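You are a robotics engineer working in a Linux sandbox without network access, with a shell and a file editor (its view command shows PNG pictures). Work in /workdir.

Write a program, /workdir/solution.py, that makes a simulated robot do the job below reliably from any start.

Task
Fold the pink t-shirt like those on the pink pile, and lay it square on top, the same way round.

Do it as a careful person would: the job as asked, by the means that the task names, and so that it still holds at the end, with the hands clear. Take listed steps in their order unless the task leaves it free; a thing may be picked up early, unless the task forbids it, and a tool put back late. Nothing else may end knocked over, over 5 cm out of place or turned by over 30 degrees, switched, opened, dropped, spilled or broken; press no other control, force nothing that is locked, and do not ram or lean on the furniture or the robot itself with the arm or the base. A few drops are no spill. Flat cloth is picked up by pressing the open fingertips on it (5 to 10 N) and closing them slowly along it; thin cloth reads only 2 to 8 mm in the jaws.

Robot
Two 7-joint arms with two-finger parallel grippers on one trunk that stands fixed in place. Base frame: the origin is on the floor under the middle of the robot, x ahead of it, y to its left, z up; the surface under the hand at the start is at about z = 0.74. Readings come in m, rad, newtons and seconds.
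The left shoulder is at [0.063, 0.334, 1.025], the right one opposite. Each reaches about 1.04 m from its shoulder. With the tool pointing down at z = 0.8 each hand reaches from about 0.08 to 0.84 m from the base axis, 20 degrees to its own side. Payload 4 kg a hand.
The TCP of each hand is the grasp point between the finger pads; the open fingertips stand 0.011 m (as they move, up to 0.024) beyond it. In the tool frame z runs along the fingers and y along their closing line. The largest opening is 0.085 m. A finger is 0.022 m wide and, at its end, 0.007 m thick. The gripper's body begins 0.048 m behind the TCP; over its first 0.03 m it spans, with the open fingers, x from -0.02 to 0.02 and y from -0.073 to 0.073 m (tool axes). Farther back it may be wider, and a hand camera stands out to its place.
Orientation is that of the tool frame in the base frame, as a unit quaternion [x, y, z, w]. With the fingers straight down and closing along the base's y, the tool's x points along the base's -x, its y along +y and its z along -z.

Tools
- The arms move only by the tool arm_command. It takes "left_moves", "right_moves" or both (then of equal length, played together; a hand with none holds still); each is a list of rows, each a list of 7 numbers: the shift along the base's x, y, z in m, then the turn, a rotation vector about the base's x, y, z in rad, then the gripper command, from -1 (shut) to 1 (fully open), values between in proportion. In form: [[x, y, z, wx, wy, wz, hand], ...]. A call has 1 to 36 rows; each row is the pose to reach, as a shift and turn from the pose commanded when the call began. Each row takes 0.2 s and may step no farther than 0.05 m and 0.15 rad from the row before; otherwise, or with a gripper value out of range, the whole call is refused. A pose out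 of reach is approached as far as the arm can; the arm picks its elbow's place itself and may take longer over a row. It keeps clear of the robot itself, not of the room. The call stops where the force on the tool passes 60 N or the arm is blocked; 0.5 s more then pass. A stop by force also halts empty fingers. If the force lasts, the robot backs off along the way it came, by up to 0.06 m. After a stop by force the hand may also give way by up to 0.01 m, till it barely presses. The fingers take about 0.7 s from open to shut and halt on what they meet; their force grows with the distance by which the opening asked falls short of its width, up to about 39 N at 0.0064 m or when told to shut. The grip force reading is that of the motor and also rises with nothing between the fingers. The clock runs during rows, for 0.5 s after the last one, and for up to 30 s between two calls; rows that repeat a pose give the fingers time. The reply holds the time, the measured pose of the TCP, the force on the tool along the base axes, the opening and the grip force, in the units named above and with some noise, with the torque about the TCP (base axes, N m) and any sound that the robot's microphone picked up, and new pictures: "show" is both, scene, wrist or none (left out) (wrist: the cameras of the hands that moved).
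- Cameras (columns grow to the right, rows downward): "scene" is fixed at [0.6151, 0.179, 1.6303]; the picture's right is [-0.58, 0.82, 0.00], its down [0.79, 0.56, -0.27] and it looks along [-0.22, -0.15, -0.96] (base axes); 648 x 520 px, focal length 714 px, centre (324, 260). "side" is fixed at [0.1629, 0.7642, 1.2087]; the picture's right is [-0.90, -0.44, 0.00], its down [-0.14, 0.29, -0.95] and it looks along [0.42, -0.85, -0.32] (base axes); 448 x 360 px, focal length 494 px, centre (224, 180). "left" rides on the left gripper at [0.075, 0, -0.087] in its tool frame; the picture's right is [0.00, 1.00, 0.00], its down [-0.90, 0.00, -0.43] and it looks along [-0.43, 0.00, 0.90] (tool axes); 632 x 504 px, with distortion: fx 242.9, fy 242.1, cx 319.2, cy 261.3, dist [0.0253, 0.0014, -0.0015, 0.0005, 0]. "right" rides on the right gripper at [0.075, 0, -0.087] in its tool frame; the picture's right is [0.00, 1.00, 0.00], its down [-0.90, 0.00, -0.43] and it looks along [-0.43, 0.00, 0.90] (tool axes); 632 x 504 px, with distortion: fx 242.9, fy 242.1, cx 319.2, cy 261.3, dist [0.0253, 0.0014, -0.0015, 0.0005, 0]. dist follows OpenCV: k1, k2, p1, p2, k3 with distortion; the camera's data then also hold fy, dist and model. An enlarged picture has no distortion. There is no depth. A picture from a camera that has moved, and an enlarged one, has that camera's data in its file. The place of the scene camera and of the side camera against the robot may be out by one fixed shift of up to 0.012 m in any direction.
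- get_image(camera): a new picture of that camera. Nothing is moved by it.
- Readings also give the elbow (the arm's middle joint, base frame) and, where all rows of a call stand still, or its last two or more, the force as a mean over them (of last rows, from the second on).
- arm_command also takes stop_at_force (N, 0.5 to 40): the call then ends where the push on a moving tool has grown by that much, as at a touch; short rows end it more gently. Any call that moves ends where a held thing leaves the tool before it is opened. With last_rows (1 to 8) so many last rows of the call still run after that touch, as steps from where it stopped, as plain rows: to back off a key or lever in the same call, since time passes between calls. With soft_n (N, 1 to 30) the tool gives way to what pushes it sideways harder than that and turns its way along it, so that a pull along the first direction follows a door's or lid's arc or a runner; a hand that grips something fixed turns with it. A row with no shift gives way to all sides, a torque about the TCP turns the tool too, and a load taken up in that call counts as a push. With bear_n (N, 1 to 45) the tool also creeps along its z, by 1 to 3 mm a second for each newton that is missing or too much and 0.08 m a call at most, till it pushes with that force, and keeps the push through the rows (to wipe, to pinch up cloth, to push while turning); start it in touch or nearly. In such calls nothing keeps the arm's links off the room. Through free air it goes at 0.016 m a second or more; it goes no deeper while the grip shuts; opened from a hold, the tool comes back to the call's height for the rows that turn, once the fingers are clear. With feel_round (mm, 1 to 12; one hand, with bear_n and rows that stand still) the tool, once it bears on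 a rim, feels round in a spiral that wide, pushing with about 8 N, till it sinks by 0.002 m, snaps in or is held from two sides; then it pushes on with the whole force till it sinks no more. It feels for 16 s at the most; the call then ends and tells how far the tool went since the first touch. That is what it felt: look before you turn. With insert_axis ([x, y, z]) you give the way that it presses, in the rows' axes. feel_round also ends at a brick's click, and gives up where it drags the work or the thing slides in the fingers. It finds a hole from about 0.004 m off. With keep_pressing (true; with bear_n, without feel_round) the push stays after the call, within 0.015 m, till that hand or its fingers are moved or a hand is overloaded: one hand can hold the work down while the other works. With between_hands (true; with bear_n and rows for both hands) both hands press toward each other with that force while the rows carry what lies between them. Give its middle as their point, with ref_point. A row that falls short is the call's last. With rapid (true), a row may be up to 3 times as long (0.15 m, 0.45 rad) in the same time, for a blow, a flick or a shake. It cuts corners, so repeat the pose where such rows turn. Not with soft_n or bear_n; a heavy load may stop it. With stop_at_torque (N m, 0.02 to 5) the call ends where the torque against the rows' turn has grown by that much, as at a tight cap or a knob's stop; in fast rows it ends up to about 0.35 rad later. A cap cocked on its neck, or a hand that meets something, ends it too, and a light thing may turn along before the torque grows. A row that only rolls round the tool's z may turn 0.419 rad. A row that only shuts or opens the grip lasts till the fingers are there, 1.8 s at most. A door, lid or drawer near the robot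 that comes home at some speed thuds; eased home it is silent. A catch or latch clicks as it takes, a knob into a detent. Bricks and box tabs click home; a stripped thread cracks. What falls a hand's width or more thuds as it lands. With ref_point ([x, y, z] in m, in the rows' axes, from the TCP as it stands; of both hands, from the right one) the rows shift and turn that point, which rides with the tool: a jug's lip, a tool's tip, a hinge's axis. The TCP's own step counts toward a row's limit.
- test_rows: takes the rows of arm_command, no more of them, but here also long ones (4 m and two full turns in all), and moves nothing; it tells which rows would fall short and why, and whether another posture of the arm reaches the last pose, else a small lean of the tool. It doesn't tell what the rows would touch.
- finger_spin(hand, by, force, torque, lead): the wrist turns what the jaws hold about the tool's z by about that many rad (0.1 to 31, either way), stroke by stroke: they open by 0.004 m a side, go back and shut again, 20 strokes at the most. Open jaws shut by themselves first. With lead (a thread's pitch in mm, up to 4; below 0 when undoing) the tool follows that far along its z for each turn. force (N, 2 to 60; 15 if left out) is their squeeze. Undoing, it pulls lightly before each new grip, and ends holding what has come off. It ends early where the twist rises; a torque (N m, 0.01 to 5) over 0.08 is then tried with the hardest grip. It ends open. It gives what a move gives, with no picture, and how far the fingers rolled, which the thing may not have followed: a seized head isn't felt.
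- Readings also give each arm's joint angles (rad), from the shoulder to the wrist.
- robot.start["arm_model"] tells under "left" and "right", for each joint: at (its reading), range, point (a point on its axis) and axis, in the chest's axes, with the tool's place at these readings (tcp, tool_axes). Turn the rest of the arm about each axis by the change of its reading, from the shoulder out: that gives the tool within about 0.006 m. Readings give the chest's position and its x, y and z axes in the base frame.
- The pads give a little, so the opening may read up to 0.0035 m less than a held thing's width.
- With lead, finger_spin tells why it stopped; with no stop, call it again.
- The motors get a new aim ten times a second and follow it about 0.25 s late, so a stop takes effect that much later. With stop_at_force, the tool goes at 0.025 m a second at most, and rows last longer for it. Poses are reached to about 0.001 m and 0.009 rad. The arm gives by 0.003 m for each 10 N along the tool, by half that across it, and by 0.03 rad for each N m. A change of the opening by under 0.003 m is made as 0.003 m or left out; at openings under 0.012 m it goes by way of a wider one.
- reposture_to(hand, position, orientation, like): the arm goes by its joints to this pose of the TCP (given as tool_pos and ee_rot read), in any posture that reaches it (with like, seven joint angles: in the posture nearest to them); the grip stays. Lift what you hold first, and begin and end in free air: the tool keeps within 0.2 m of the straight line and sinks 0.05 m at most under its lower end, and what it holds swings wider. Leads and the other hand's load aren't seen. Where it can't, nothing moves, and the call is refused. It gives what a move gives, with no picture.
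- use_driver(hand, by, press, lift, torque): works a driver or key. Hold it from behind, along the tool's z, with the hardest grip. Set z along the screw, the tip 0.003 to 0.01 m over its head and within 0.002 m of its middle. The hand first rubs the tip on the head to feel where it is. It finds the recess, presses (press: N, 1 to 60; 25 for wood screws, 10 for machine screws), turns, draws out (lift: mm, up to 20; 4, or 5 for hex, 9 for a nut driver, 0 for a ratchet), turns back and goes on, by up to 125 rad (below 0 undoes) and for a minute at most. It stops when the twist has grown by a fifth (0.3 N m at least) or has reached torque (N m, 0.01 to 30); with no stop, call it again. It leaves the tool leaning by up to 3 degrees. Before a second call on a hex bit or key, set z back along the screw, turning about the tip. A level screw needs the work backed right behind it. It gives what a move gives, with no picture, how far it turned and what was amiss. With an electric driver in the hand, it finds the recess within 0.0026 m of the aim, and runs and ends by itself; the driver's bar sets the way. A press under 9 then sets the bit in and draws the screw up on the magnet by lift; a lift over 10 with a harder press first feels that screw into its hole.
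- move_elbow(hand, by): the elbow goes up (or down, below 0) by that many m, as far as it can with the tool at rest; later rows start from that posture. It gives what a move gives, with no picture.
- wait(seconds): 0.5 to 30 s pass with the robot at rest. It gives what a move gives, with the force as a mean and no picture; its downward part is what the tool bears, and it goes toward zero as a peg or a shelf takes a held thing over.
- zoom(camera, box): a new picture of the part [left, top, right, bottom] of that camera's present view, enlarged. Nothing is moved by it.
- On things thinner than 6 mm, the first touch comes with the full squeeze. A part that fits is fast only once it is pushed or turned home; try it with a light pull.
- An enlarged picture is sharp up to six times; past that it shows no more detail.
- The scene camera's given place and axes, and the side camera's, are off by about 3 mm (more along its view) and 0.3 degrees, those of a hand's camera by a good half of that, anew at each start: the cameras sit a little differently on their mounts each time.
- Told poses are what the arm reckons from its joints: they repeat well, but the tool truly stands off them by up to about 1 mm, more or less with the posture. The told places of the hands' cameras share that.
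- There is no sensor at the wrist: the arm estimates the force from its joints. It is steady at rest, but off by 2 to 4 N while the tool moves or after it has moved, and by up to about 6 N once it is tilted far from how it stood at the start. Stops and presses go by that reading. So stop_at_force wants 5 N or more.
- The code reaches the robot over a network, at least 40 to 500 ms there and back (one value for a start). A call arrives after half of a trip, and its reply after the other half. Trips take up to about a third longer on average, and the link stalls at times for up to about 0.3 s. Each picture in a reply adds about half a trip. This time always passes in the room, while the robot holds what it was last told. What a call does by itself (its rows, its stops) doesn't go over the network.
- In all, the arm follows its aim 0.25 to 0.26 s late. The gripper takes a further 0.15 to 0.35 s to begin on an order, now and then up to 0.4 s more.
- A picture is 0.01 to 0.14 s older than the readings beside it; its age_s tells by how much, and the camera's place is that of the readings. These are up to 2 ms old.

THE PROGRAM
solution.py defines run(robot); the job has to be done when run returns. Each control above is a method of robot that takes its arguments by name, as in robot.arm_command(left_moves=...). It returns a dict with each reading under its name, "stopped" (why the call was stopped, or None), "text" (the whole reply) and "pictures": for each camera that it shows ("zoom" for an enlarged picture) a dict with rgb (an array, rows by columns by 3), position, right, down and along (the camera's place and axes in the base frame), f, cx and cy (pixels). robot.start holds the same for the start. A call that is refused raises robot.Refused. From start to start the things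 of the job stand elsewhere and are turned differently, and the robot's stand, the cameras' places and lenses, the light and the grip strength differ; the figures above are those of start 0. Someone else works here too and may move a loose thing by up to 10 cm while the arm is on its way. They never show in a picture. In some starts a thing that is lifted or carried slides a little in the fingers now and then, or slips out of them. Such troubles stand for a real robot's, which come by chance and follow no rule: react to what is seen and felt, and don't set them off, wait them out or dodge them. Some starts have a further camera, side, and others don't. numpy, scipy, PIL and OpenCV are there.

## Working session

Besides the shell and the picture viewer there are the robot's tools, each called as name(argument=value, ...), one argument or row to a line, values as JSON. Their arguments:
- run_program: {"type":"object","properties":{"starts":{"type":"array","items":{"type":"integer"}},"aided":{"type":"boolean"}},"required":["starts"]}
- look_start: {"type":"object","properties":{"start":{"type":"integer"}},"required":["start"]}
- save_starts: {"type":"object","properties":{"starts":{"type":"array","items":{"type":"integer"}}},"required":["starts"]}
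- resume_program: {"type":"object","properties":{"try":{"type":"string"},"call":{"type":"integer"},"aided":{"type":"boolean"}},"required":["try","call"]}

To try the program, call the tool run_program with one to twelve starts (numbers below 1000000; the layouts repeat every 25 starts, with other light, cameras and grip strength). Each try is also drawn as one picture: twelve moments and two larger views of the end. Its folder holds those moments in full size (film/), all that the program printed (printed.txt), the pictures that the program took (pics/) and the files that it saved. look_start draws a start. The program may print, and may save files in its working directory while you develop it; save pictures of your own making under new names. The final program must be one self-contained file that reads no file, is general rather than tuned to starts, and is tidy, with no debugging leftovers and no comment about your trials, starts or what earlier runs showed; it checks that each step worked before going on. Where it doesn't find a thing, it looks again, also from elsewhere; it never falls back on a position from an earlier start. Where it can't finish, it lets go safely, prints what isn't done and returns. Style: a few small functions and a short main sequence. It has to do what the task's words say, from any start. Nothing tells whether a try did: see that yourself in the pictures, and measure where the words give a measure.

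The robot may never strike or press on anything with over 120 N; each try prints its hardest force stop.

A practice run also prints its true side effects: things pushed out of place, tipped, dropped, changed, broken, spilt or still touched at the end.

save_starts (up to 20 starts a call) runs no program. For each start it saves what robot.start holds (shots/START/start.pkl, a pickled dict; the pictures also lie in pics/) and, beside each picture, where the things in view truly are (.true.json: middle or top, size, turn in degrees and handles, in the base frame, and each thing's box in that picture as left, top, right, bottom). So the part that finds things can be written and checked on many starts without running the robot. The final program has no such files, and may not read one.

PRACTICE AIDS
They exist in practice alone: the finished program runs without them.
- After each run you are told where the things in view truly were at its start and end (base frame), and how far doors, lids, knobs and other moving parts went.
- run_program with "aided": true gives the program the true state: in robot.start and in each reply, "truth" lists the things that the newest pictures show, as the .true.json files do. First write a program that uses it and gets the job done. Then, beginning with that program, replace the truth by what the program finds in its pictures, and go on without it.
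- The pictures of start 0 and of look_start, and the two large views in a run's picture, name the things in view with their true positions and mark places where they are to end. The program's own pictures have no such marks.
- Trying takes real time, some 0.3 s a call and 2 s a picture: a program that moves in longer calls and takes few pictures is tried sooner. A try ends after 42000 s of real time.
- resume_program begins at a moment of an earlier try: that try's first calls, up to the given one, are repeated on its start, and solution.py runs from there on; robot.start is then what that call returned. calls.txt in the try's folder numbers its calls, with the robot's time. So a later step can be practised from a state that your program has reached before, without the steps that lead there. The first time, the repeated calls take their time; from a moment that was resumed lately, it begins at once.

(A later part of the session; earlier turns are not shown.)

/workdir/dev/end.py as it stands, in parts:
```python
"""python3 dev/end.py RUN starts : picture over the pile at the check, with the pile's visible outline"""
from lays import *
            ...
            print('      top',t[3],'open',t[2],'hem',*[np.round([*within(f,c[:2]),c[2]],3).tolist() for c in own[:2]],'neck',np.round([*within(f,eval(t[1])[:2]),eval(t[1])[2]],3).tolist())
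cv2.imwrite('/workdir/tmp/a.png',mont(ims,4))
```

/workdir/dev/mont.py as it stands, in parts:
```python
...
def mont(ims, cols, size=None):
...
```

run_program(
  starts=[0,1,2,4,5,7,9,11,13,18,22,24],
  aided=true,
)

```text
start 0: the program ran to its end; ended at 549 s after 266 calls; force stops 0; side effects: none; picture: runs/014_start0/film.png
truly, at the start (base frame, m): pink t-shirt middle [0.614, 0.156, 0.766], its own corners (two of the hem, then the upper outer ends) [[0.564, 0.162, 0.742], [0.624, 0.145, 0.767], [0.502, 0.214, 0.742], [0.61, 0.068, 0.741]], the middle of its top edge [0.661, 0.273, 0.743], 20% lying open; folded pink t-shirt middle [0.54, -0.286, 0.771], turned -95.0 degrees
truly, at the end (base frame, m): pink t-shirt middle [0.54, -0.292, 0.797], its own corners (two of the hem, then the upper outer ends) [[0.669, -0.223, 0.785], [0.615, -0.416, 0.758], [0.615, -0.277, 0.802], [0.563, -0.349, 0.808]], the middle of its top edge [0.645, -0.294, 0.79], 25% lying open
Setback: forced redo
The t-shirt lies folded on the pile.

start 1: the program ran to its end; ended at 538 s after 256 calls; force stops 0; side effects: none; picture: runs/014_start1/film.png
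truly, at the start (base frame, m): pink t-shirt middle [0.459, -0.018, 0.766], its own corners (two of the hem, then the upper outer ends) [[0.419, 0.011, 0.742], [0.463, -0.033, 0.767], [0.389, 0.087, 0.742], [0.413, -0.093, 0.741]], the middle of its top edge [0.556, 0.062, 0.743], 20% lying open; folded pink t-shirt middle [0.43, -0.408, 0.771], turned -69.0 degrees; folded pink t-shirt middle [0.439, -0.397, 0.75], turned -72.0 degrees
truly, at the end (base frame, m): pink t-shirt middle [0.428, -0.404, 0.796], its own corners (two of the hem, then the upper outer ends) [[0.528, -0.305, 0.78], [0.565, -0.408, 0.783], [0.441, -0.335, 0.798], [0.476, -0.437, 0.794]], the middle of its top edge [0.536, -0.376, 0.794], 25% lying open; folded pink t-shirt middle [0.428, -0.408, 0.771], turned -68.0 degrees; folded pink t-shirt middle [0.437, -0.398, 0.75], turned -71.0 degrees
Setback: forced redo
The t-shirt lies folded on the pile.

start 2: the program ran to its end; ended at 504 s after 241 calls; force stops 0; side effects: none; picture: runs/014_start2/film.png
truly, at the start (base frame, m): pink t-shirt middle [0.589, 0.007, 0.766], its own corners (two of the hem, then the upper outer ends) [[0.542, 0.022, 0.742], [0.597, -0.005, 0.767], [0.489, 0.083, 0.742], [0.571, -0.079, 0.741]], the middle of its top edge [0.655, 0.115, 0.743], 20% lying open; folded pink t-shirt middle [0.613, -0.384, 0.771], turned -69.0 degrees; folded pink t-shirt middle [0.621, -0.372, 0.75], turned -72.0 degrees
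truly, at the end (base frame, m): pink t-shirt middle [0.588, -0.404, 0.797], its own corners (two of the hem, then the upper outer ends) [[0.65, -0.305, 0.785], [0.699, -0.47, 0.743], [0.648, -0.362, 0.785], [0.633, -0.423, 0.792]], the middle of its top edge [0.699, -0.365, 0.783], 26% lying open
Setback: forced redo
The t-shirt lies folded on the pile.

start 4: the program ran to its end; ended at 483 s after 216 calls; force stops 0; side effects: none; picture: runs/014_start4/film.png
truly, at the start (base frame, m): pink t-shirt middle [0.528, -0.504, 0.766], its own corners (two of the hem, then the upper outer ends) [[0.483, -0.483, 0.742], [0.535, -0.517, 0.767], [0.438, -0.416, 0.742], [0.499, -0.587, 0.741]], the middle of its top edge [0.607, -0.406, 0.743], 20% lying open; folded pink t-shirt middle [0.616, -0.763, 0.771], turned -80.0 degrees; folded pink t-shirt middle [0.628, -0.751, 0.75], turned -83.0 degrees
truly, at the end (base frame, m): pink t-shirt middle [0.59, -0.066, 0.764], its own corners (two of the hem, then the upper outer ends) [[0.595, 0.003, 0.742], [0.564, -0.063, 0.742], [0.594, -0.047, 0.741], [0.714, -0.223, 0.744]], the middle of its top edge [0.619, -0.158, 0.761], 25% lying open; thermometer box middle [0.52, 0.66, 0.749], turned 4.0 degrees; folded pink t-shirt middle [0.611, -0.743, 0.771], turned -80.0 degrees; folded pink t-shirt middle [0.625, -0.737, 0.75], turned -82.0 degrees
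truly, parts that move: white mailer right inner wall turns from 90 (shut) to 0 (open) degrees: 0 at the start, 0 to 0 on the way, 0 at the end; white mailer right wall top turns from 90 (shut) to 0 (open) degrees: 0 at the start, 0 to 0 on the way, 0 at the end; white mailer right front ear turns from 90 (shut) to 0 (open) degrees: -0 at the start, -0 to -0 on the way, -0 at the end; white mailer right outer wall turns from 90 (shut) to 0 (open) degrees: 0 at the start, 0 to 0 on the way, 0 at the end
Setback: forced redo
Setback: the fingers closed on nothing
Setback: the fingers closed on nothing
Not done: the t-shirt does not lie neatly folded on the pile.

start 5: the program ran to its end; ended at 592 s after 293 calls; force stops 0; side effects: none; picture: runs/014_start5/film.png
truly, at the start (base frame, m): pink t-shirt middle [0.615, -0.017, 0.766], its own corners (two of the hem, then the upper outer ends) [[0.572, 0.008, 0.742], [0.62, -0.031, 0.767], [0.535, 0.081, 0.742], [0.577, -0.096, 0.741]], the middle of its top edge [0.704, 0.072, 0.743], 20% lying open; folded pink t-shirt middle [0.653, -0.251, 0.771], turned -102.0 degrees; folded pink t-shirt middle [0.663, -0.254, 0.75], turned -105.0 degrees
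truly, at the end (base frame, m): pink t-shirt middle [0.471, 0.175, 0.746], its own corners (two of the hem, then the upper outer ends) [[0.615, 0.112, 0.757], [0.371, -0.096, 0.742], [0.656, 0.068, 0.742], [0.413, 0.435, 0.756]], the middle of its top edge [0.558, 0.328, 0.742], 55% lying open
Setback: forced redo
Setback: a corner of the t-shirt is not where it belongs
Setback: an edge of the t-shirt is not where it belongs
Not done: the t-shirt does not lie neatly folded on the pile.

start 7: the program ran to its end; ended at 658 s after 291 calls; force stops 0; side effects: none; picture: runs/014_start7/film.png
truly, at the start (base frame, m): pink t-shirt middle [0.409, 0.217, 0.766], its own corners (two of the hem, then the upper outer ends) [[0.364, 0.24, 0.742], [0.415, 0.203, 0.767], [0.323, 0.309, 0.742], [0.376, 0.135, 0.741]], the middle of its top edge [0.492, 0.311, 0.743], 20% lying open; folded pink t-shirt middle [0.453, -0.207, 0.771], turned -106.0 degrees; folded pink t-shirt middle [0.463, -0.207, 0.75], turned -108.0 degrees
truly, at the end (base frame, m): pink t-shirt middle [0.469, 0.142, 0.746], its own corners (two of the hem, then the upper outer ends) [[0.574, 0.135, 0.753], [0.367, -0.113, 0.742], [0.671, 0.013, 0.741], [0.434, 0.262, 0.755]], the middle of its top edge [0.587, 0.281, 0.742], 60% lying open
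Setback: forced redo
Setback: a hand did not get where it was sent
Setback: an edge of the t-shirt is not where it belongs
Not done: the t-shirt does not lie neatly folded on the pile.

start 9: the program ran to its end; ended at 582 s after 283 calls; force stops 0; side effects: none; picture: runs/014_start9/film.png
truly, at the start (base frame, m): pink t-shirt middle [0.489, 0.052, 0.766], its own corners (two of the hem, then the upper outer ends) [[0.456, 0.09, 0.742], [0.489, 0.037, 0.767], [0.443, 0.17, 0.742], [0.428, -0.011, 0.741]], the middle of its top edge [0.601, 0.109, 0.743], 20% lying open; folded pink t-shirt middle [0.5, -0.332, 0.771], turned -81.0 degrees; folded pink t-shirt middle [0.511, -0.32, 0.75], turned -83.0 degrees
truly, at the end (base frame, m): pink t-shirt middle [0.494, -0.338, 0.796], its own corners (two of the hem, then the upper outer ends) [[0.584, -0.268, 0.788], [0.555, -0.453, 0.741], [0.579, -0.363, 0.786], [0.525, -0.373, 0.799]], the middle of its top edge [0.608, -0.296, 0.783], 28% lying open
Setback: forced redo
The t-shirt lies folded on the pile.

start 11: the program ran to its end; ended at 385 s after 189 calls; force stops 0; side effects: none; picture: runs/014_start11/film.png
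truly, at the start (base frame, m): pink t-shirt middle [0.39, 0.095, 0.766], its own corners (two of the hem, then the upper outer ends) [[0.357, 0.133, 0.742], [0.39, 0.08, 0.767], [0.346, 0.213, 0.742], [0.328, 0.032, 0.741]], the middle of its top edge [0.503, 0.151, 0.743], 20% lying open; folded pink t-shirt middle [0.499, -0.194, 0.771], turned -102.0 degrees; folded pink t-shirt middle [0.508, -0.197, 0.75], turned -104.0 degrees
truly, at the end (base frame, m): pink t-shirt middle [0.448, 0.195, 0.748], its own corners (two of the hem, then the upper outer ends) [[0.402, 0.374, 0.763], [0.497, 0.359, 0.755], [0.476, -0.024, 0.744], [0.66, 0.224, 0.745]], the middle of its top edge [0.479, 0.005, 0.742], 51% lying open
Setback: forced redo
Setback: an edge of the t-shirt is not where it belongs
Setback: an edge of the t-shirt is not where it belongs
Not done: the t-shirt does not lie neatly folded on the pile.

start 13: the program ran to its end; ended at 1315 s after 562 calls; force stops 0; side effects: none; picture: runs/014_start13/film.png
truly, at the start (base frame, m): pink t-shirt middle [0.498, 0.027, 0.766], its own corners (two of the hem, then the upper outer ends) [[0.457, 0.054, 0.742], [0.503, 0.012, 0.767], [0.423, 0.127, 0.742], [0.457, -0.051, 0.741]], the middle of its top edge [0.591, 0.112, 0.743], 20% lying open; folded pink t-shirt middle [0.534, -0.262, 0.771], turned -99.0 degrees; folded pink t-shirt middle [0.543, -0.266, 0.75], turned -101.0 degrees
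truly, at the end (base frame, m): pink t-shirt middle [0.488, 0.109, 0.749], its own corners (two of the hem, then the upper outer ends) [[0.6, -0.095, 0.742], [0.687, 0.142, 0.751], [0.375, 0.375, 0.75], [0.383, -0.127, 0.748]], the middle of its top edge [0.347, 0.154, 0.742], 63% lying open
Setback: forced redo
Setback: the t-shirt would not lie flat
Setback: the t-shirt would not lie flat
Not done: the t-shirt does not lie neatly folded on the pile.

start 18: the program ran to its end; ended at 550 s after 273 calls; force stops 0; side effects: none; picture: runs/014_start18/film.png
truly, at the start (base frame, m): pink t-shirt middle [0.553, -0.216, 0.766], its own corners (two of the hem, then the upper outer ends) [[0.506, -0.2, 0.742], [0.561, -0.229, 0.767], [0.455, -0.138, 0.742], [0.533, -0.302, 0.741]], the middle of its top edge [0.622, -0.11, 0.743], 20% lying open
truly, at the end (base frame, m): pink t-shirt middle [0.683, -0.557, 0.797], its own corners (two of the hem, then the upper outer ends) [[0.797, -0.536, 0.788], [0.767, -0.664, 0.784], [0.727, -0.517, 0.8], [0.734, -0.595, 0.801]], the middle of its top edge [0.791, -0.612, 0.782], 27% lying open; folded pink t-shirt middle [0.681, -0.558, 0.771], turned -108.0 degrees
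Setback: forced redo
The t-shirt lies folded on the pile.

start 22: the program ran to its end; ended at 986 s after 429 calls; force stops 0; side effects: none; picture: runs/014_start22/film.png
truly, at the start (base frame, m): pink t-shirt middle [0.524, -0.08, 0.766], its own corners (two of the hem, then the upper outer ends) [[0.477, -0.065, 0.742], [0.533, -0.092, 0.767], [0.424, -0.003, 0.742], [0.505, -0.166, 0.741]], the middle of its top edge [0.591, 0.027, 0.743], 20% lying open; folded pink t-shirt middle [0.602, -0.421, 0.771], turned -58.0 degrees; folded pink t-shirt middle [0.607, -0.412, 0.75], turned -61.0 degrees
truly, at the end (base frame, m): pink t-shirt middle [0.568, 0.026, 0.763], its own corners (two of the hem, then the upper outer ends) [[0.707, -0.016, 0.744], [0.651, -0.059, 0.741], [0.533, 0.189, 0.742], [0.488, -0.009, 0.753]], the middle of its top edge [0.595, 0.085, 0.753], 26% lying open; folded pink t-shirt middle [0.602, -0.421, 0.771], turned -58.0 degrees
Setback: forced redo
Setback: a corner of the t-shirt is not where it belongs
Setback: the t-shirt slipped or caught on the way
Not done: the t-shirt does not lie neatly folded on the pile.

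start 24: the program ran to its end; ended at 802 s after 345 calls; force stops 0; side effects: none; picture: runs/014_start24/film.png
truly, at the start (base frame, m): pink t-shirt middle [0.613, 0.024, 0.766], its own corners (two of the hem, then the upper outer ends) [[0.579, 0.06, 0.742], [0.614, 0.009, 0.767], [0.564, 0.139, 0.742], [0.555, -0.042, 0.741]], the middle of its top edge [0.724, 0.084, 0.743], 20% lying open; folded pink t-shirt middle [0.556, -0.338, 0.771], turned -90.0 degrees; folded pink t-shirt middle [0.565, -0.335, 0.75], turned -93.0 degrees
truly, at the end (base frame, m): pink t-shirt middle [0.478, 0.014, 0.753], its own corners (two of the hem, then the upper outer ends) [[0.563, 0.111, 0.748], [0.474, -0.143, 0.742], [0.409, -0.212, 0.748], [0.583, 0.23, 0.744]], the middle of its top edge [0.57, -0.047, 0.752], 38% lying open
Setback: forced redo
Setback: a hand did not get where it was sent
Setback: a hand did not get where it was sent
Not done: the t-shirt does not lie neatly folded on the pile.
```

```bash
cd /workdir && python3 - <<'E'
s=open('dev/end.py').read()
s=s.replace("V=re.search(r'^variant \\d+ (.*)',L,re.M)\n        print(s,*(eval(V.group(1)).values() if V else ()),'|',m.group(0)[6:])",
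"V=re.findall(r'^variant \\d+ (.*)',L[:m.start()],re.M); G=re.findall(r'^grip (\\S+ \\S+)',L[:m.start()],re.M)\n        print(s,*([tuple(v.values()) if isinstance(v,dict) else v for v in eval(V[-1]).values()] if V else ()),'| grip',*G[-1:],'|',m.group(0)[6:])")
s=s.replace("mont(ims,4)","mont(ims,4 if len(ims)<=12 else 5)").replace("n=385","n=385 if len(sys.argv)<4 else int(sys.argv[3])")
open('dev/end.py','w').write(s)
E
python3 dev/end.py 014 "" 312
```

```text
0 (0.092, 0.086) (0.085, 0.079) 0.012 0.04 0.028 0.0 0.074 0.3 0.035 | grip 0.006 0.006 | [-0.114, -0.132] [0.124, 0.117] [-0.008, -0.025] 0.048 0.003
      top 0.827 open 0.27 hem [-0.061, 0.099, 0.79] [0.124, 0.087, 0.742] neck [-0.012, 0.098, 0.789]
0 (0.088, 0.083) (0.082, 0.071) 0.012 0.05 0.036 0.0 0.064 0.6 0.024 | grip 0.007 0.007 | [-0.106, -0.117] [0.126, 0.116] [0.002, -0.026] 0.045 0.004
      top 0.823 open 0.25 hem [-0.079, 0.118, 0.785] [0.119, 0.086, 0.758] neck [-0.005, 0.102, 0.79]
1 (0.092, 0.086) (0.085, 0.079) 0.02 0.05 0.036 0.0 0.074 0.6 0.024 | grip 0.007 0.006 | [-0.099, -0.107] [0.106, 0.142] [0.01, 0.037] 0.046 0.003
      top 0.834 open 0.21 hem [-0.059, 0.131, 0.761] [0.048, 0.124, 0.779] neck [0.017, 0.133, 0.76]
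1 (0.088, 0.083) (0.082, 0.071) 0.02 0.04 0.028 0.2 0.064 0.9 0.035 | grip 0.006 0.006 | [-0.111, -0.12] [0.102, 0.124] [-0.002, -0.028] 0.046 0.004
      top 0.818 open 0.25 hem [-0.067, 0.124, 0.78] [0.043, 0.126, 0.783] neck [0.003, 0.109, 0.794]
2 (0.092, 0.086) (0.085, 0.079) 0.012 0.04 0.028 0.2 0.064 0.9 0.035 | grip 0.006 0.006 | [-0.1, -0.131] [0.138, 0.113] [0.004, -0.029] 0.047 0.004
      top 0.822 open 0.26 hem [-0.039, 0.101, 0.789] [0.112, 0.041, 0.748] neck [0.011, 0.104, 0.783]
2 (0.088, 0.083) (0.082, 0.071) 0.012 0.05 0.036 0.2 0.074 0.3 0.024 | grip 0.006 0.008 | [-0.106, -0.148] [0.126, 0.114] [0.013, -0.031] 0.048 0.003
      top 0.849 open 0.26 hem [-0.064, 0.062, 0.785] [0.108, 0.053, 0.743] neck [0.009, 0.088, 0.783]
4 (0.092, 0.086) (0.085, 0.079) 0.012 0.05 0.036 0.2 0.064 0.3 0.024 | grip 0.006 0.007 | [-0.12, -0.119] [0.101, 0.129] [0.003, -0.002] 0.046 0.003
      top 0.825 open 0.27 hem [-0.082, 0.073, 0.798] [0.073, 0.065, 0.794] neck [0.009, 0.122, 0.78]
5 (0.088, 0.083) (0.085, 0.079) 0.02 0.04 0.028 0.0 0.064 0.6 0.024 | grip 0.007 0.006 | [-0.109, -0.116] [0.122, 0.129] [-0.017, -0.005] 0.048 0.004
      top 0.822 open 0.27 hem [-0.024, 0.082, 0.783] [0.129, 0.082, 0.766] neck [-0.013, 0.118, 0.778]
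7 (0.088, 0.083) (0.085, 0.079) 0.012 0.05 0.036 0.0 0.064 0.9 0.035 | grip 0.007 0.007 | [-0.103, -0.116] [0.117, 0.155] [-0.007, 0.044] 0.051 0.003
      top 0.851 open 0.23 hem [-0.017, 0.12, 0.769] [0.086, 0.099, 0.762] neck [0.005, 0.129, 0.762]
9 (0.088, 0.083) (0.085, 0.079) 0.012 0.04 0.028 0.2 0.074 0.3 0.024 | grip 0.006 0.007 | [-0.123, -0.138] [0.127, 0.115] [-0.002, -0.032] 0.052 0.004
      top 0.823 open 0.27 hem [-0.058, 0.113, 0.792] [0.115, 0.072, 0.742] neck [-0.004, 0.1, 0.785]
9 (0.092, 0.086) (0.085, 0.079) 0.012 0.05 0.036 0.2 0.064 0.6 0.035 | grip 0.007 0.006 | [-0.11, -0.124] [0.132, 0.128] [-0.01, -0.014] 0.05 0.003
      top 0.829 open 0.28 hem [-0.054, 0.093, 0.788] [0.126, 0.042, 0.741] neck [-0.023, 0.114, 0.783]
11 (0.088, 0.083) (0.085, 0.079) 0.02 0.05 0.036 0.2 0.074 0.6 0.035 | grip 0.007 0.006 | [-0.111, -0.119] [0.117, 0.125] [0.002, -0.014] 0.048 0.004
      top 0.821 open 0.25 hem [-0.057, 0.113, 0.774] [0.126, 0.099, 0.771] neck [-0.009, 0.109, 0.784]
13 (0.092, 0.086) (0.082, 0.071) 0.012 0.04 0.028 0.0 0.074 0.9 0.035 | grip 0.006 0.006 | [-0.113, -0.113] [0.118, 0.124] [-0.005, -0.011] 0.047 0.003
      top 0.82 open 0.26 hem [-0.072, 0.121, 0.783] [0.079, 0.092, 0.792] neck [0.004, 0.113, 0.783]
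18 (0.092, 0.086) (0.082, 0.071) 0.012 0.05 0.036 0.0 0.074 0.3 0.024 | grip 0.005 0.006 | [-0.12, -0.117] [0.115, 0.132] [0.014, -0.0] 0.048 0.003
      top 0.822 open 0.28 hem [-0.091, 0.113, 0.788] [0.071, 0.097, 0.79] neck [0.032, 0.123, 0.781]
18 (0.088, 0.083) (0.085, 0.079) 0.012 0.04 0.028 0.2 0.064 0.6 0.035 | grip 0.006 0.006 | [-0.109, -0.116] [0.11, 0.126] [0.001, 0.002] 0.047 0.003
      top 0.821 open 0.27 hem [-0.057, 0.103, 0.789] [0.076, 0.114, 0.784] neck [0.018, 0.119, 0.782]
22 (0.092, 0.086) (0.082, 0.071) 0.02 0.04 0.028 0.2 0.064 0.6 0.035 | grip 0.006 0.007 | [-0.129, -0.113] [0.11, 0.135] [0.01, 0.005] 0.049 0.003
      top 0.827 open 0.28 hem [-0.1, 0.097, 0.785] [0.041, 0.072, 0.788] neck [0.027, 0.125, 0.763]
24 (0.092, 0.086) (0.082, 0.071) 0.012 0.05 0.036 0.2 0.064 0.9 0.024 | grip 0.007 0.007 | [-0.098, -0.12] [0.13, 0.116] [0.0, -0.024] 0.046 0.003
      top 0.827 open 0.25 hem [-0.04, 0.094, 0.804] [0.116, 0.084, 0.745] neck [0.014, 0.101, 0.787]
```

View /workdir/tmp/a.png

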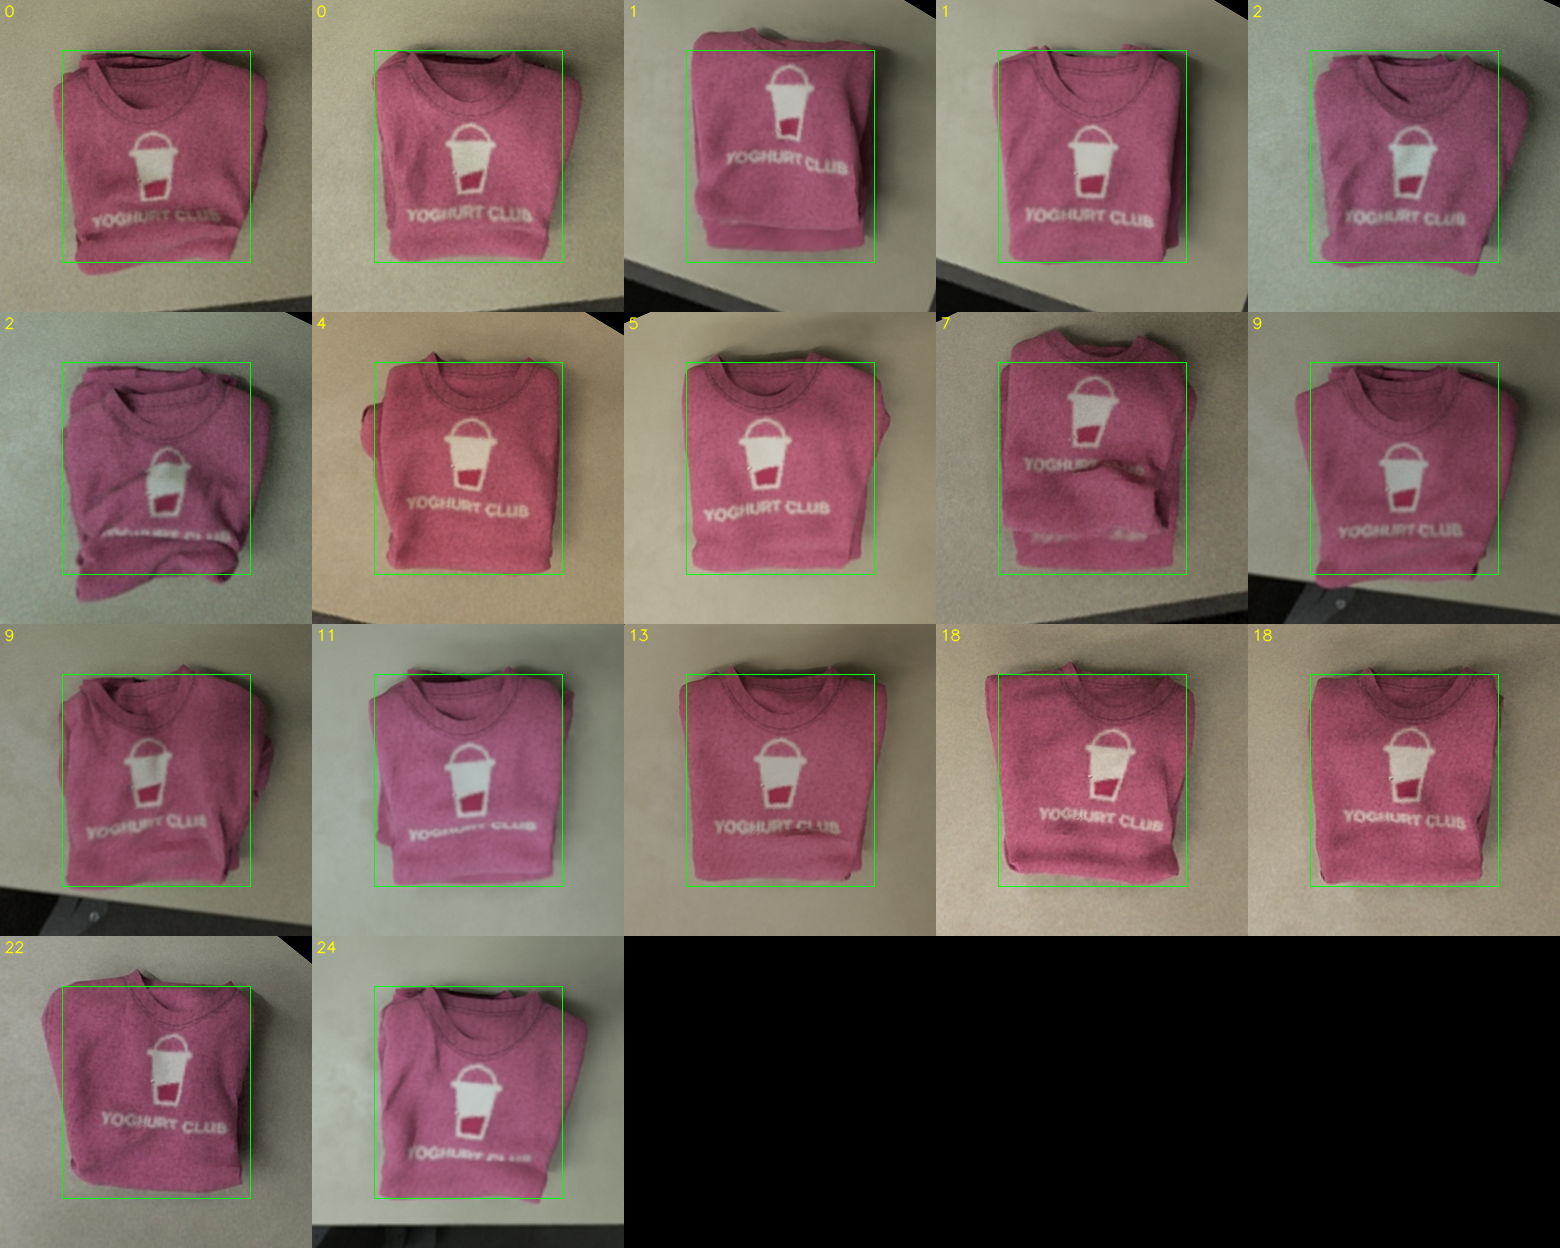

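```bash
cd /workdir && cat dev/hang.py | head -40; cat dev/hangtruth.py; python3 dev/hangtruth.py 014; grep -E "^(swing|stack|packet)" runs/014_start{0,2,9,24,13,18,1,22,4,5,11,7}/log.txt | grep -v packet | cut -c1-40 | tr '\n' ' ' | sed 's/runs.014_start//g; s/.log.txt//g'
```

```text
"""python3 dev/hang.py RUN camera [starts]: the fixed cameras' pictures taken while the packet hangs"""
from lays import *
from base import project
run,cam=sys.argv[1:3]; starts=[int(s) for s in sys.argv[3].split(',')] if len(sys.argv)>3 else None
ims=[]
for s,d in dirs(run,starts):
    L=open(d+'/log.txt').read(); f=np.array(eval(re.findall(r'^pile (\[[^]]*\])',L,re.M)[-1]))
    for x in sorted(glob.glob(d+f'/pics/*_{cam}.png'))[1:]:
        p=loadpic(x); c=np.array([*placed(f,(0,.13)),.91]); uv=project(p,c[None])[0]; r=int(.2*p['f']/np.linalg.norm(c-p['position']))
        im=cv2.getRectSubPix(p['rgb'],(2*r,2*r),tuple(map(float,uv)))[:,:,::-1]; im=cv2.resize(im,(385,385),interpolation=cv2.INTER_CUBIC); label(im,s); ims.append(im)
cv2.imwrite('/workdir/tmp/a.png',mont(ims,4))
from lays import *
run=sys.argv[1]
pat=r'truth (\[\[.*?\]\]) (\[.*?\]) ([\d.]+) ([\d.]+) (\[\[.*\]\])'
fmt=lambda f,P:' '.join('(%4d %4d %4d)'%(*(within(f,p[:2])*1000),p[2]*1000) for p in P)
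for s,d in dirs(run):
    L=open(d+'/log.txt').read(); i=L.find('\nstack')
    if i<0: continue
    f=np.array(eval(re.findall(r'^pile (\[[^]]*\])',L[:i],re.M)[-1])); pk=np.array(eval(re.findall(r'^packet (\[[^]]*\])',L[:i],re.M)[-1]))
    t=re.findall(pat,L[:i])[-1]; g=np.array([pk[0],pk[1],pk[2]])
    print(s,'table',fmt(g,[*eval(t[0]),eval(t[1])]), 'w',re.findall(r'bear_n.*? w([\d.]+).*? w([\d.]+)',L[:i])[-1])
    for t in re.findall(pat,L[i:])[:2]: print('        ',fmt(f,[*eval(t[0]),eval(t[1])]),'|',fmt(f,eval(t[4])))
0 table ( -15 -121  742) (   7 -120  741) ( -75    4  758) (  25   33  757) (   0  -86  742) w ('0.0064', '0.0055')
         ( -50  133  805) ( 118  141  797) (  -8  142  850) (  43  157  907) ( -10  170  827) | ( 120  116  804) ( 116  195  847) (-111  163  850) (-101  116  818)
         ( -50  134  805) ( 117  143  797) (  -8  141  850) (  43  157  907) ( -10  170  827) | ( 120  118  804) ( 116  195  848) (-111  163  849) (-100  117  818)
1 table ( -15 -120  743) (  11 -110  742) ( -74    0  755) (  28   21  756) (  10  -90  742) w ('0.0071', '0.0065')
         ( -56  145  796) (  44  156  801) ( -50  154  876) (  35  173  911) (  13  186  808) | ( -87  115  820) (  70  108  839) (  79  180  985) ( -86  174  859)
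         ( -54  141  796) (  46  148  801) ( -49  152  876) (  36  170  911) (  14  179  807) | ( -88  111  821) (  74  104  841) (  85  173  972) ( -85  171  871)
2 table ( -42 -121  742) (  52  -87  747) ( -62    7  759) (  26    8  756) (   6  -93  742) w ('0.0059', '0.0059')
         ( -39  140  816) ( 128  122  823) (   3  141  866) (  54  159  913) (  14  173  829) | ( -89  116  855) ( 125  104  829) ( 135  183  858) ( -95  157 1024)
         ( -39  142  816) ( 124  118  822) (   3  142  867) (  53  161  913) (  14  175  830) | ( -90  117  855) ( 120   99  828) ( 134  184  858) ( -95  157 1024)
4 table ( -40 -109  751) (  74  -74  753) ( -57    0  754) (  19   -1  758) (   6 -105  742) w ('0.0055', '0.0072')
         ( -70  159  815) (  79  153  856) ( -47  171  891) (  22  168  906) (  12  197  806) | ( -89  114  850) (  64  109  874) (  98  182  830) ( -83  186  987)
         ( -69  159  815) (  79  153  857) ( -47  171  891) (  22  168  906) (  12  196  806) | ( -89  114  850) (  65  109  874) (  98  180  830) ( -83  186  987)
5 table (   0 -111  745) (  14 -113  742) ( -66  -15  756) (   7    5  755) (   2 -102  742) w ('0.0069', '0.006')
         ( -24  128  812) ( 111  146  807) (  -4  125  846) (  40  165  894) (  -9  156  812) | ( 114  113  819) ( 108  195  831) ( -97  199  836) ( -89  145 1022)
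         ( -24  131  812) ( 112  147  807) (  -5  128  845) (  40  167  895) (  -9  160  812) | ( 123  122  818) ( 109  195  832) ( -98  200  837) ( -89  145 1022)
7 table ( -10 -120  743) (  18 -110  749) ( -63  -21  761) (  23    5  757) (   2 -100  742) w ('0.0069', '0.0071')
         ( -22  151  804) (  76  150  812) ( -54  156  864) (  44  162  903) (   7  182  809) | ( 103  121  842) ( 107  187  825) ( -87  187  868) ( -72  122  817)
         ( -22  151  804) (  76  151  811) ( -54  156  863) (  44  162  903) (   8  182  809) | ( 104  123  842) ( 108  188  825) ( -87  186  868) ( -72  121  817)
9 table ( -29 -124  743) (  25 -113  742) ( -63    9  757) (  30    6  750) (   3  -90  742) w ('0.0057', '0.0069')
         ( -50  141  802) ( 126  135  799) (   0  149  846) (  43  163  887) (  -3  176  820) | ( -99  124  830) ( 122  117  805) ( 114  196  841) (-104  183  839)
         ( -51  138  802) ( 125  135  799) (   0  148  847) (  43  163  887) (  -4  173  820) | ( -99  122  830) ( 122  117  805) ( 113  194  841) (-103  181  838)
11 table ( -20 -121  745) (  24 -116  742) ( -69   -4  757) (  42    4  758) (   5  -86  742) w ('0.0068', '0.0056')
         ( -47  154  808) (  94  150  788) ( -49  160  874) (  41  165  895) ( -16  184  821) | ( -94  114  820) ( 106  119  800) (  94  189  847) (-101  171  869)
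         ( -47  153  808) (  94  146  788) ( -49  159  874) (  41  165  895) ( -16  184  821) | ( 105  114  801) (  94  188  847) (-101  170  869) ( -94  113  821)
13 table ( -20 -119  742) (  15 -101  755) ( -49   -7  760) (  49    6  757) (   1  -92  742) w ('0.0056', '0.0064')
         ( -50  145  797) (  76  134  802) ( -34  151  864) (  45  162  892) (  -1  178  811) | ( 106  116  831) ( 110  183  827) (-101  188  827) ( -82  107  813)
         ( -49  144  796) (  77  132  802) ( -34  150  863) (  45  162  892) (   0  178  811) | ( 107  114  831) ( 110  183  827) (-101  188  826) ( -81  106  813)
18 table ( -40 -116  755) (   7 -115  742) ( -66  -12  756) (  16   18  752) (  19 -100  741) w ('0.0053', '0.0059')
         ( -79  176  802) (  57  163  807) ( -27  148  875) (   0  157  869) (  13  197  814) | (  79  112  826) (  99  172  836) (-101  224  836) (-106  156  837)
         ( -79  176  802) (  57  164  807) ( -27  148  875) (   0  157  869) (  14  198  814) | (  81  114  826) (  99  173  836) (-100  223  835) (-107  155  837)
22 table ( -25 -123  742) (  36 -104  741) ( -29   26  760) (  18   24  753) (   4  -88  742) w ('0.0059', '0.0069')
         ( -86  143  799) (  40  142  811) ( -27  128  883) (  -2  148  823) (  31  162  787) | ( -93   98  824) (  75   93  828) (  83  173  968) (-102  185  813)
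         ( -85  143  799) (  40  143  811) ( -26  128  883) (  -1  146  823) (  33  163  787) | ( -94   98  824) ( 106  123  829) (  74  183  956) (-100  184  813)
24 table ( -21 -125  742) (  19 -114  742) ( -71   31  757) (  57   25  753) (   4  -69  742) w ('0.0066', '0.0066')
         ( -43  132  811) ( 133  147  826) (  -8  134  881) (  39  171  938) (  18  178  851) | ( -80   98  831) ( 137  138  830) ( 132  201  886) (-103  170 1032)
         ( -43  131  811) ( 134  147  826) (  -8  134  881) (  39  171  938) (  18  178  851) | ( -81   97  831) ( 137  139  831) ( 133  200  886) (-103  170 1032)
0:swing 1.3 [7.881 0:stack 1.775 0:swing 1.3 [7.128 0:stack 1.821 2:swing 1.3 [5.232 2:stack 2.138 2:swing 1.3 [4.954 2:stack 1.956 9:swing 1.3 [5.064 9:stack 1.919 9:swing 1.3 [5.793 9:stack 2.149 24:swing 1.3 [7.03 24:stack 1.768 13:swing 1.3 [5.84 13:stack 1.643 18:swing -1.3 [4.8 18:stack -2.08 18:swing -1.3 [4.8 18:stack -2.267 1:swing -1.3 [4.24 1:stack -1.534 1:swing -1.3 [4.72 1:stack -1.456 22:swing -1.3 [4.7 22:stack -1.432 4:swing -1.6 [2.66 4:stack -1.436 5:swing 1.3 [13.28 5:stack 1.63 11:swing 1.6 [7.03 11:stack 1.668 7:swing 1.6 [6.336 7:stack 1.518 
```

```bash
cd /workdir && grep -E "^grip" runs/014_start{0,2,9,24,13,5,11,7,18,1,22,4}/log.txt | sed 's/runs.014_start//g; s/.log.txt//g'; python3 dev/hang.py 014 side 0,2,9,24,13,1,22,18; cp tmp/a.png tmp/b.png; python3 dev/hang.py 014 scene 0,2,9,24,13,1,22,18
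```

```text
0:grip 0.006 0.006 [0.289, -0.1] [0.672, -0.211]
0:grip 0.007 0.007 [0.199, -0.071] [0.76, -0.286]
2:grip 0.006 0.006 [0.325, 0.076] [0.928, -0.035]
2:grip 0.006 0.008 [0.4, 0.124] [0.905, 0.166]
9:grip 0.006 0.007 [0.438, 0.11] [0.926, 0.0]
9:grip 0.007 0.006 [0.356, 0.041] [0.894, -0.221]
24:grip 0.007 0.007 [0.394, -0.161] [0.926, 0.023]
13:grip 0.006 0.006 [0.104, -0.026] [0.585, -0.145]
5:grip 0.007 0.006 [0.1, -0.034] [0.678, -0.21]
11:grip 0.007 0.006 [0.021, 0.2] [0.518, 0.148]
7:grip 0.007 0.007 [0.006, -0.004] [0.605, -0.058]
18:grip 0.005 0.006 [0.685, 0.174] [0.281, 0.122]
18:grip 0.006 0.006 [0.899, 0.216] [0.33, -0.008]
1:grip 0.007 0.006 [0.673, 0.209] [0.194, 0.059]
1:grip 0.006 0.006 [0.837, -0.017] [0.338, -0.129]
22:grip 0.006 0.007 [0.825, 0.112] [0.349, -0.073]
4:grip 0.006 0.007 [0.714, -0.135] [0.117, -0.189]
```

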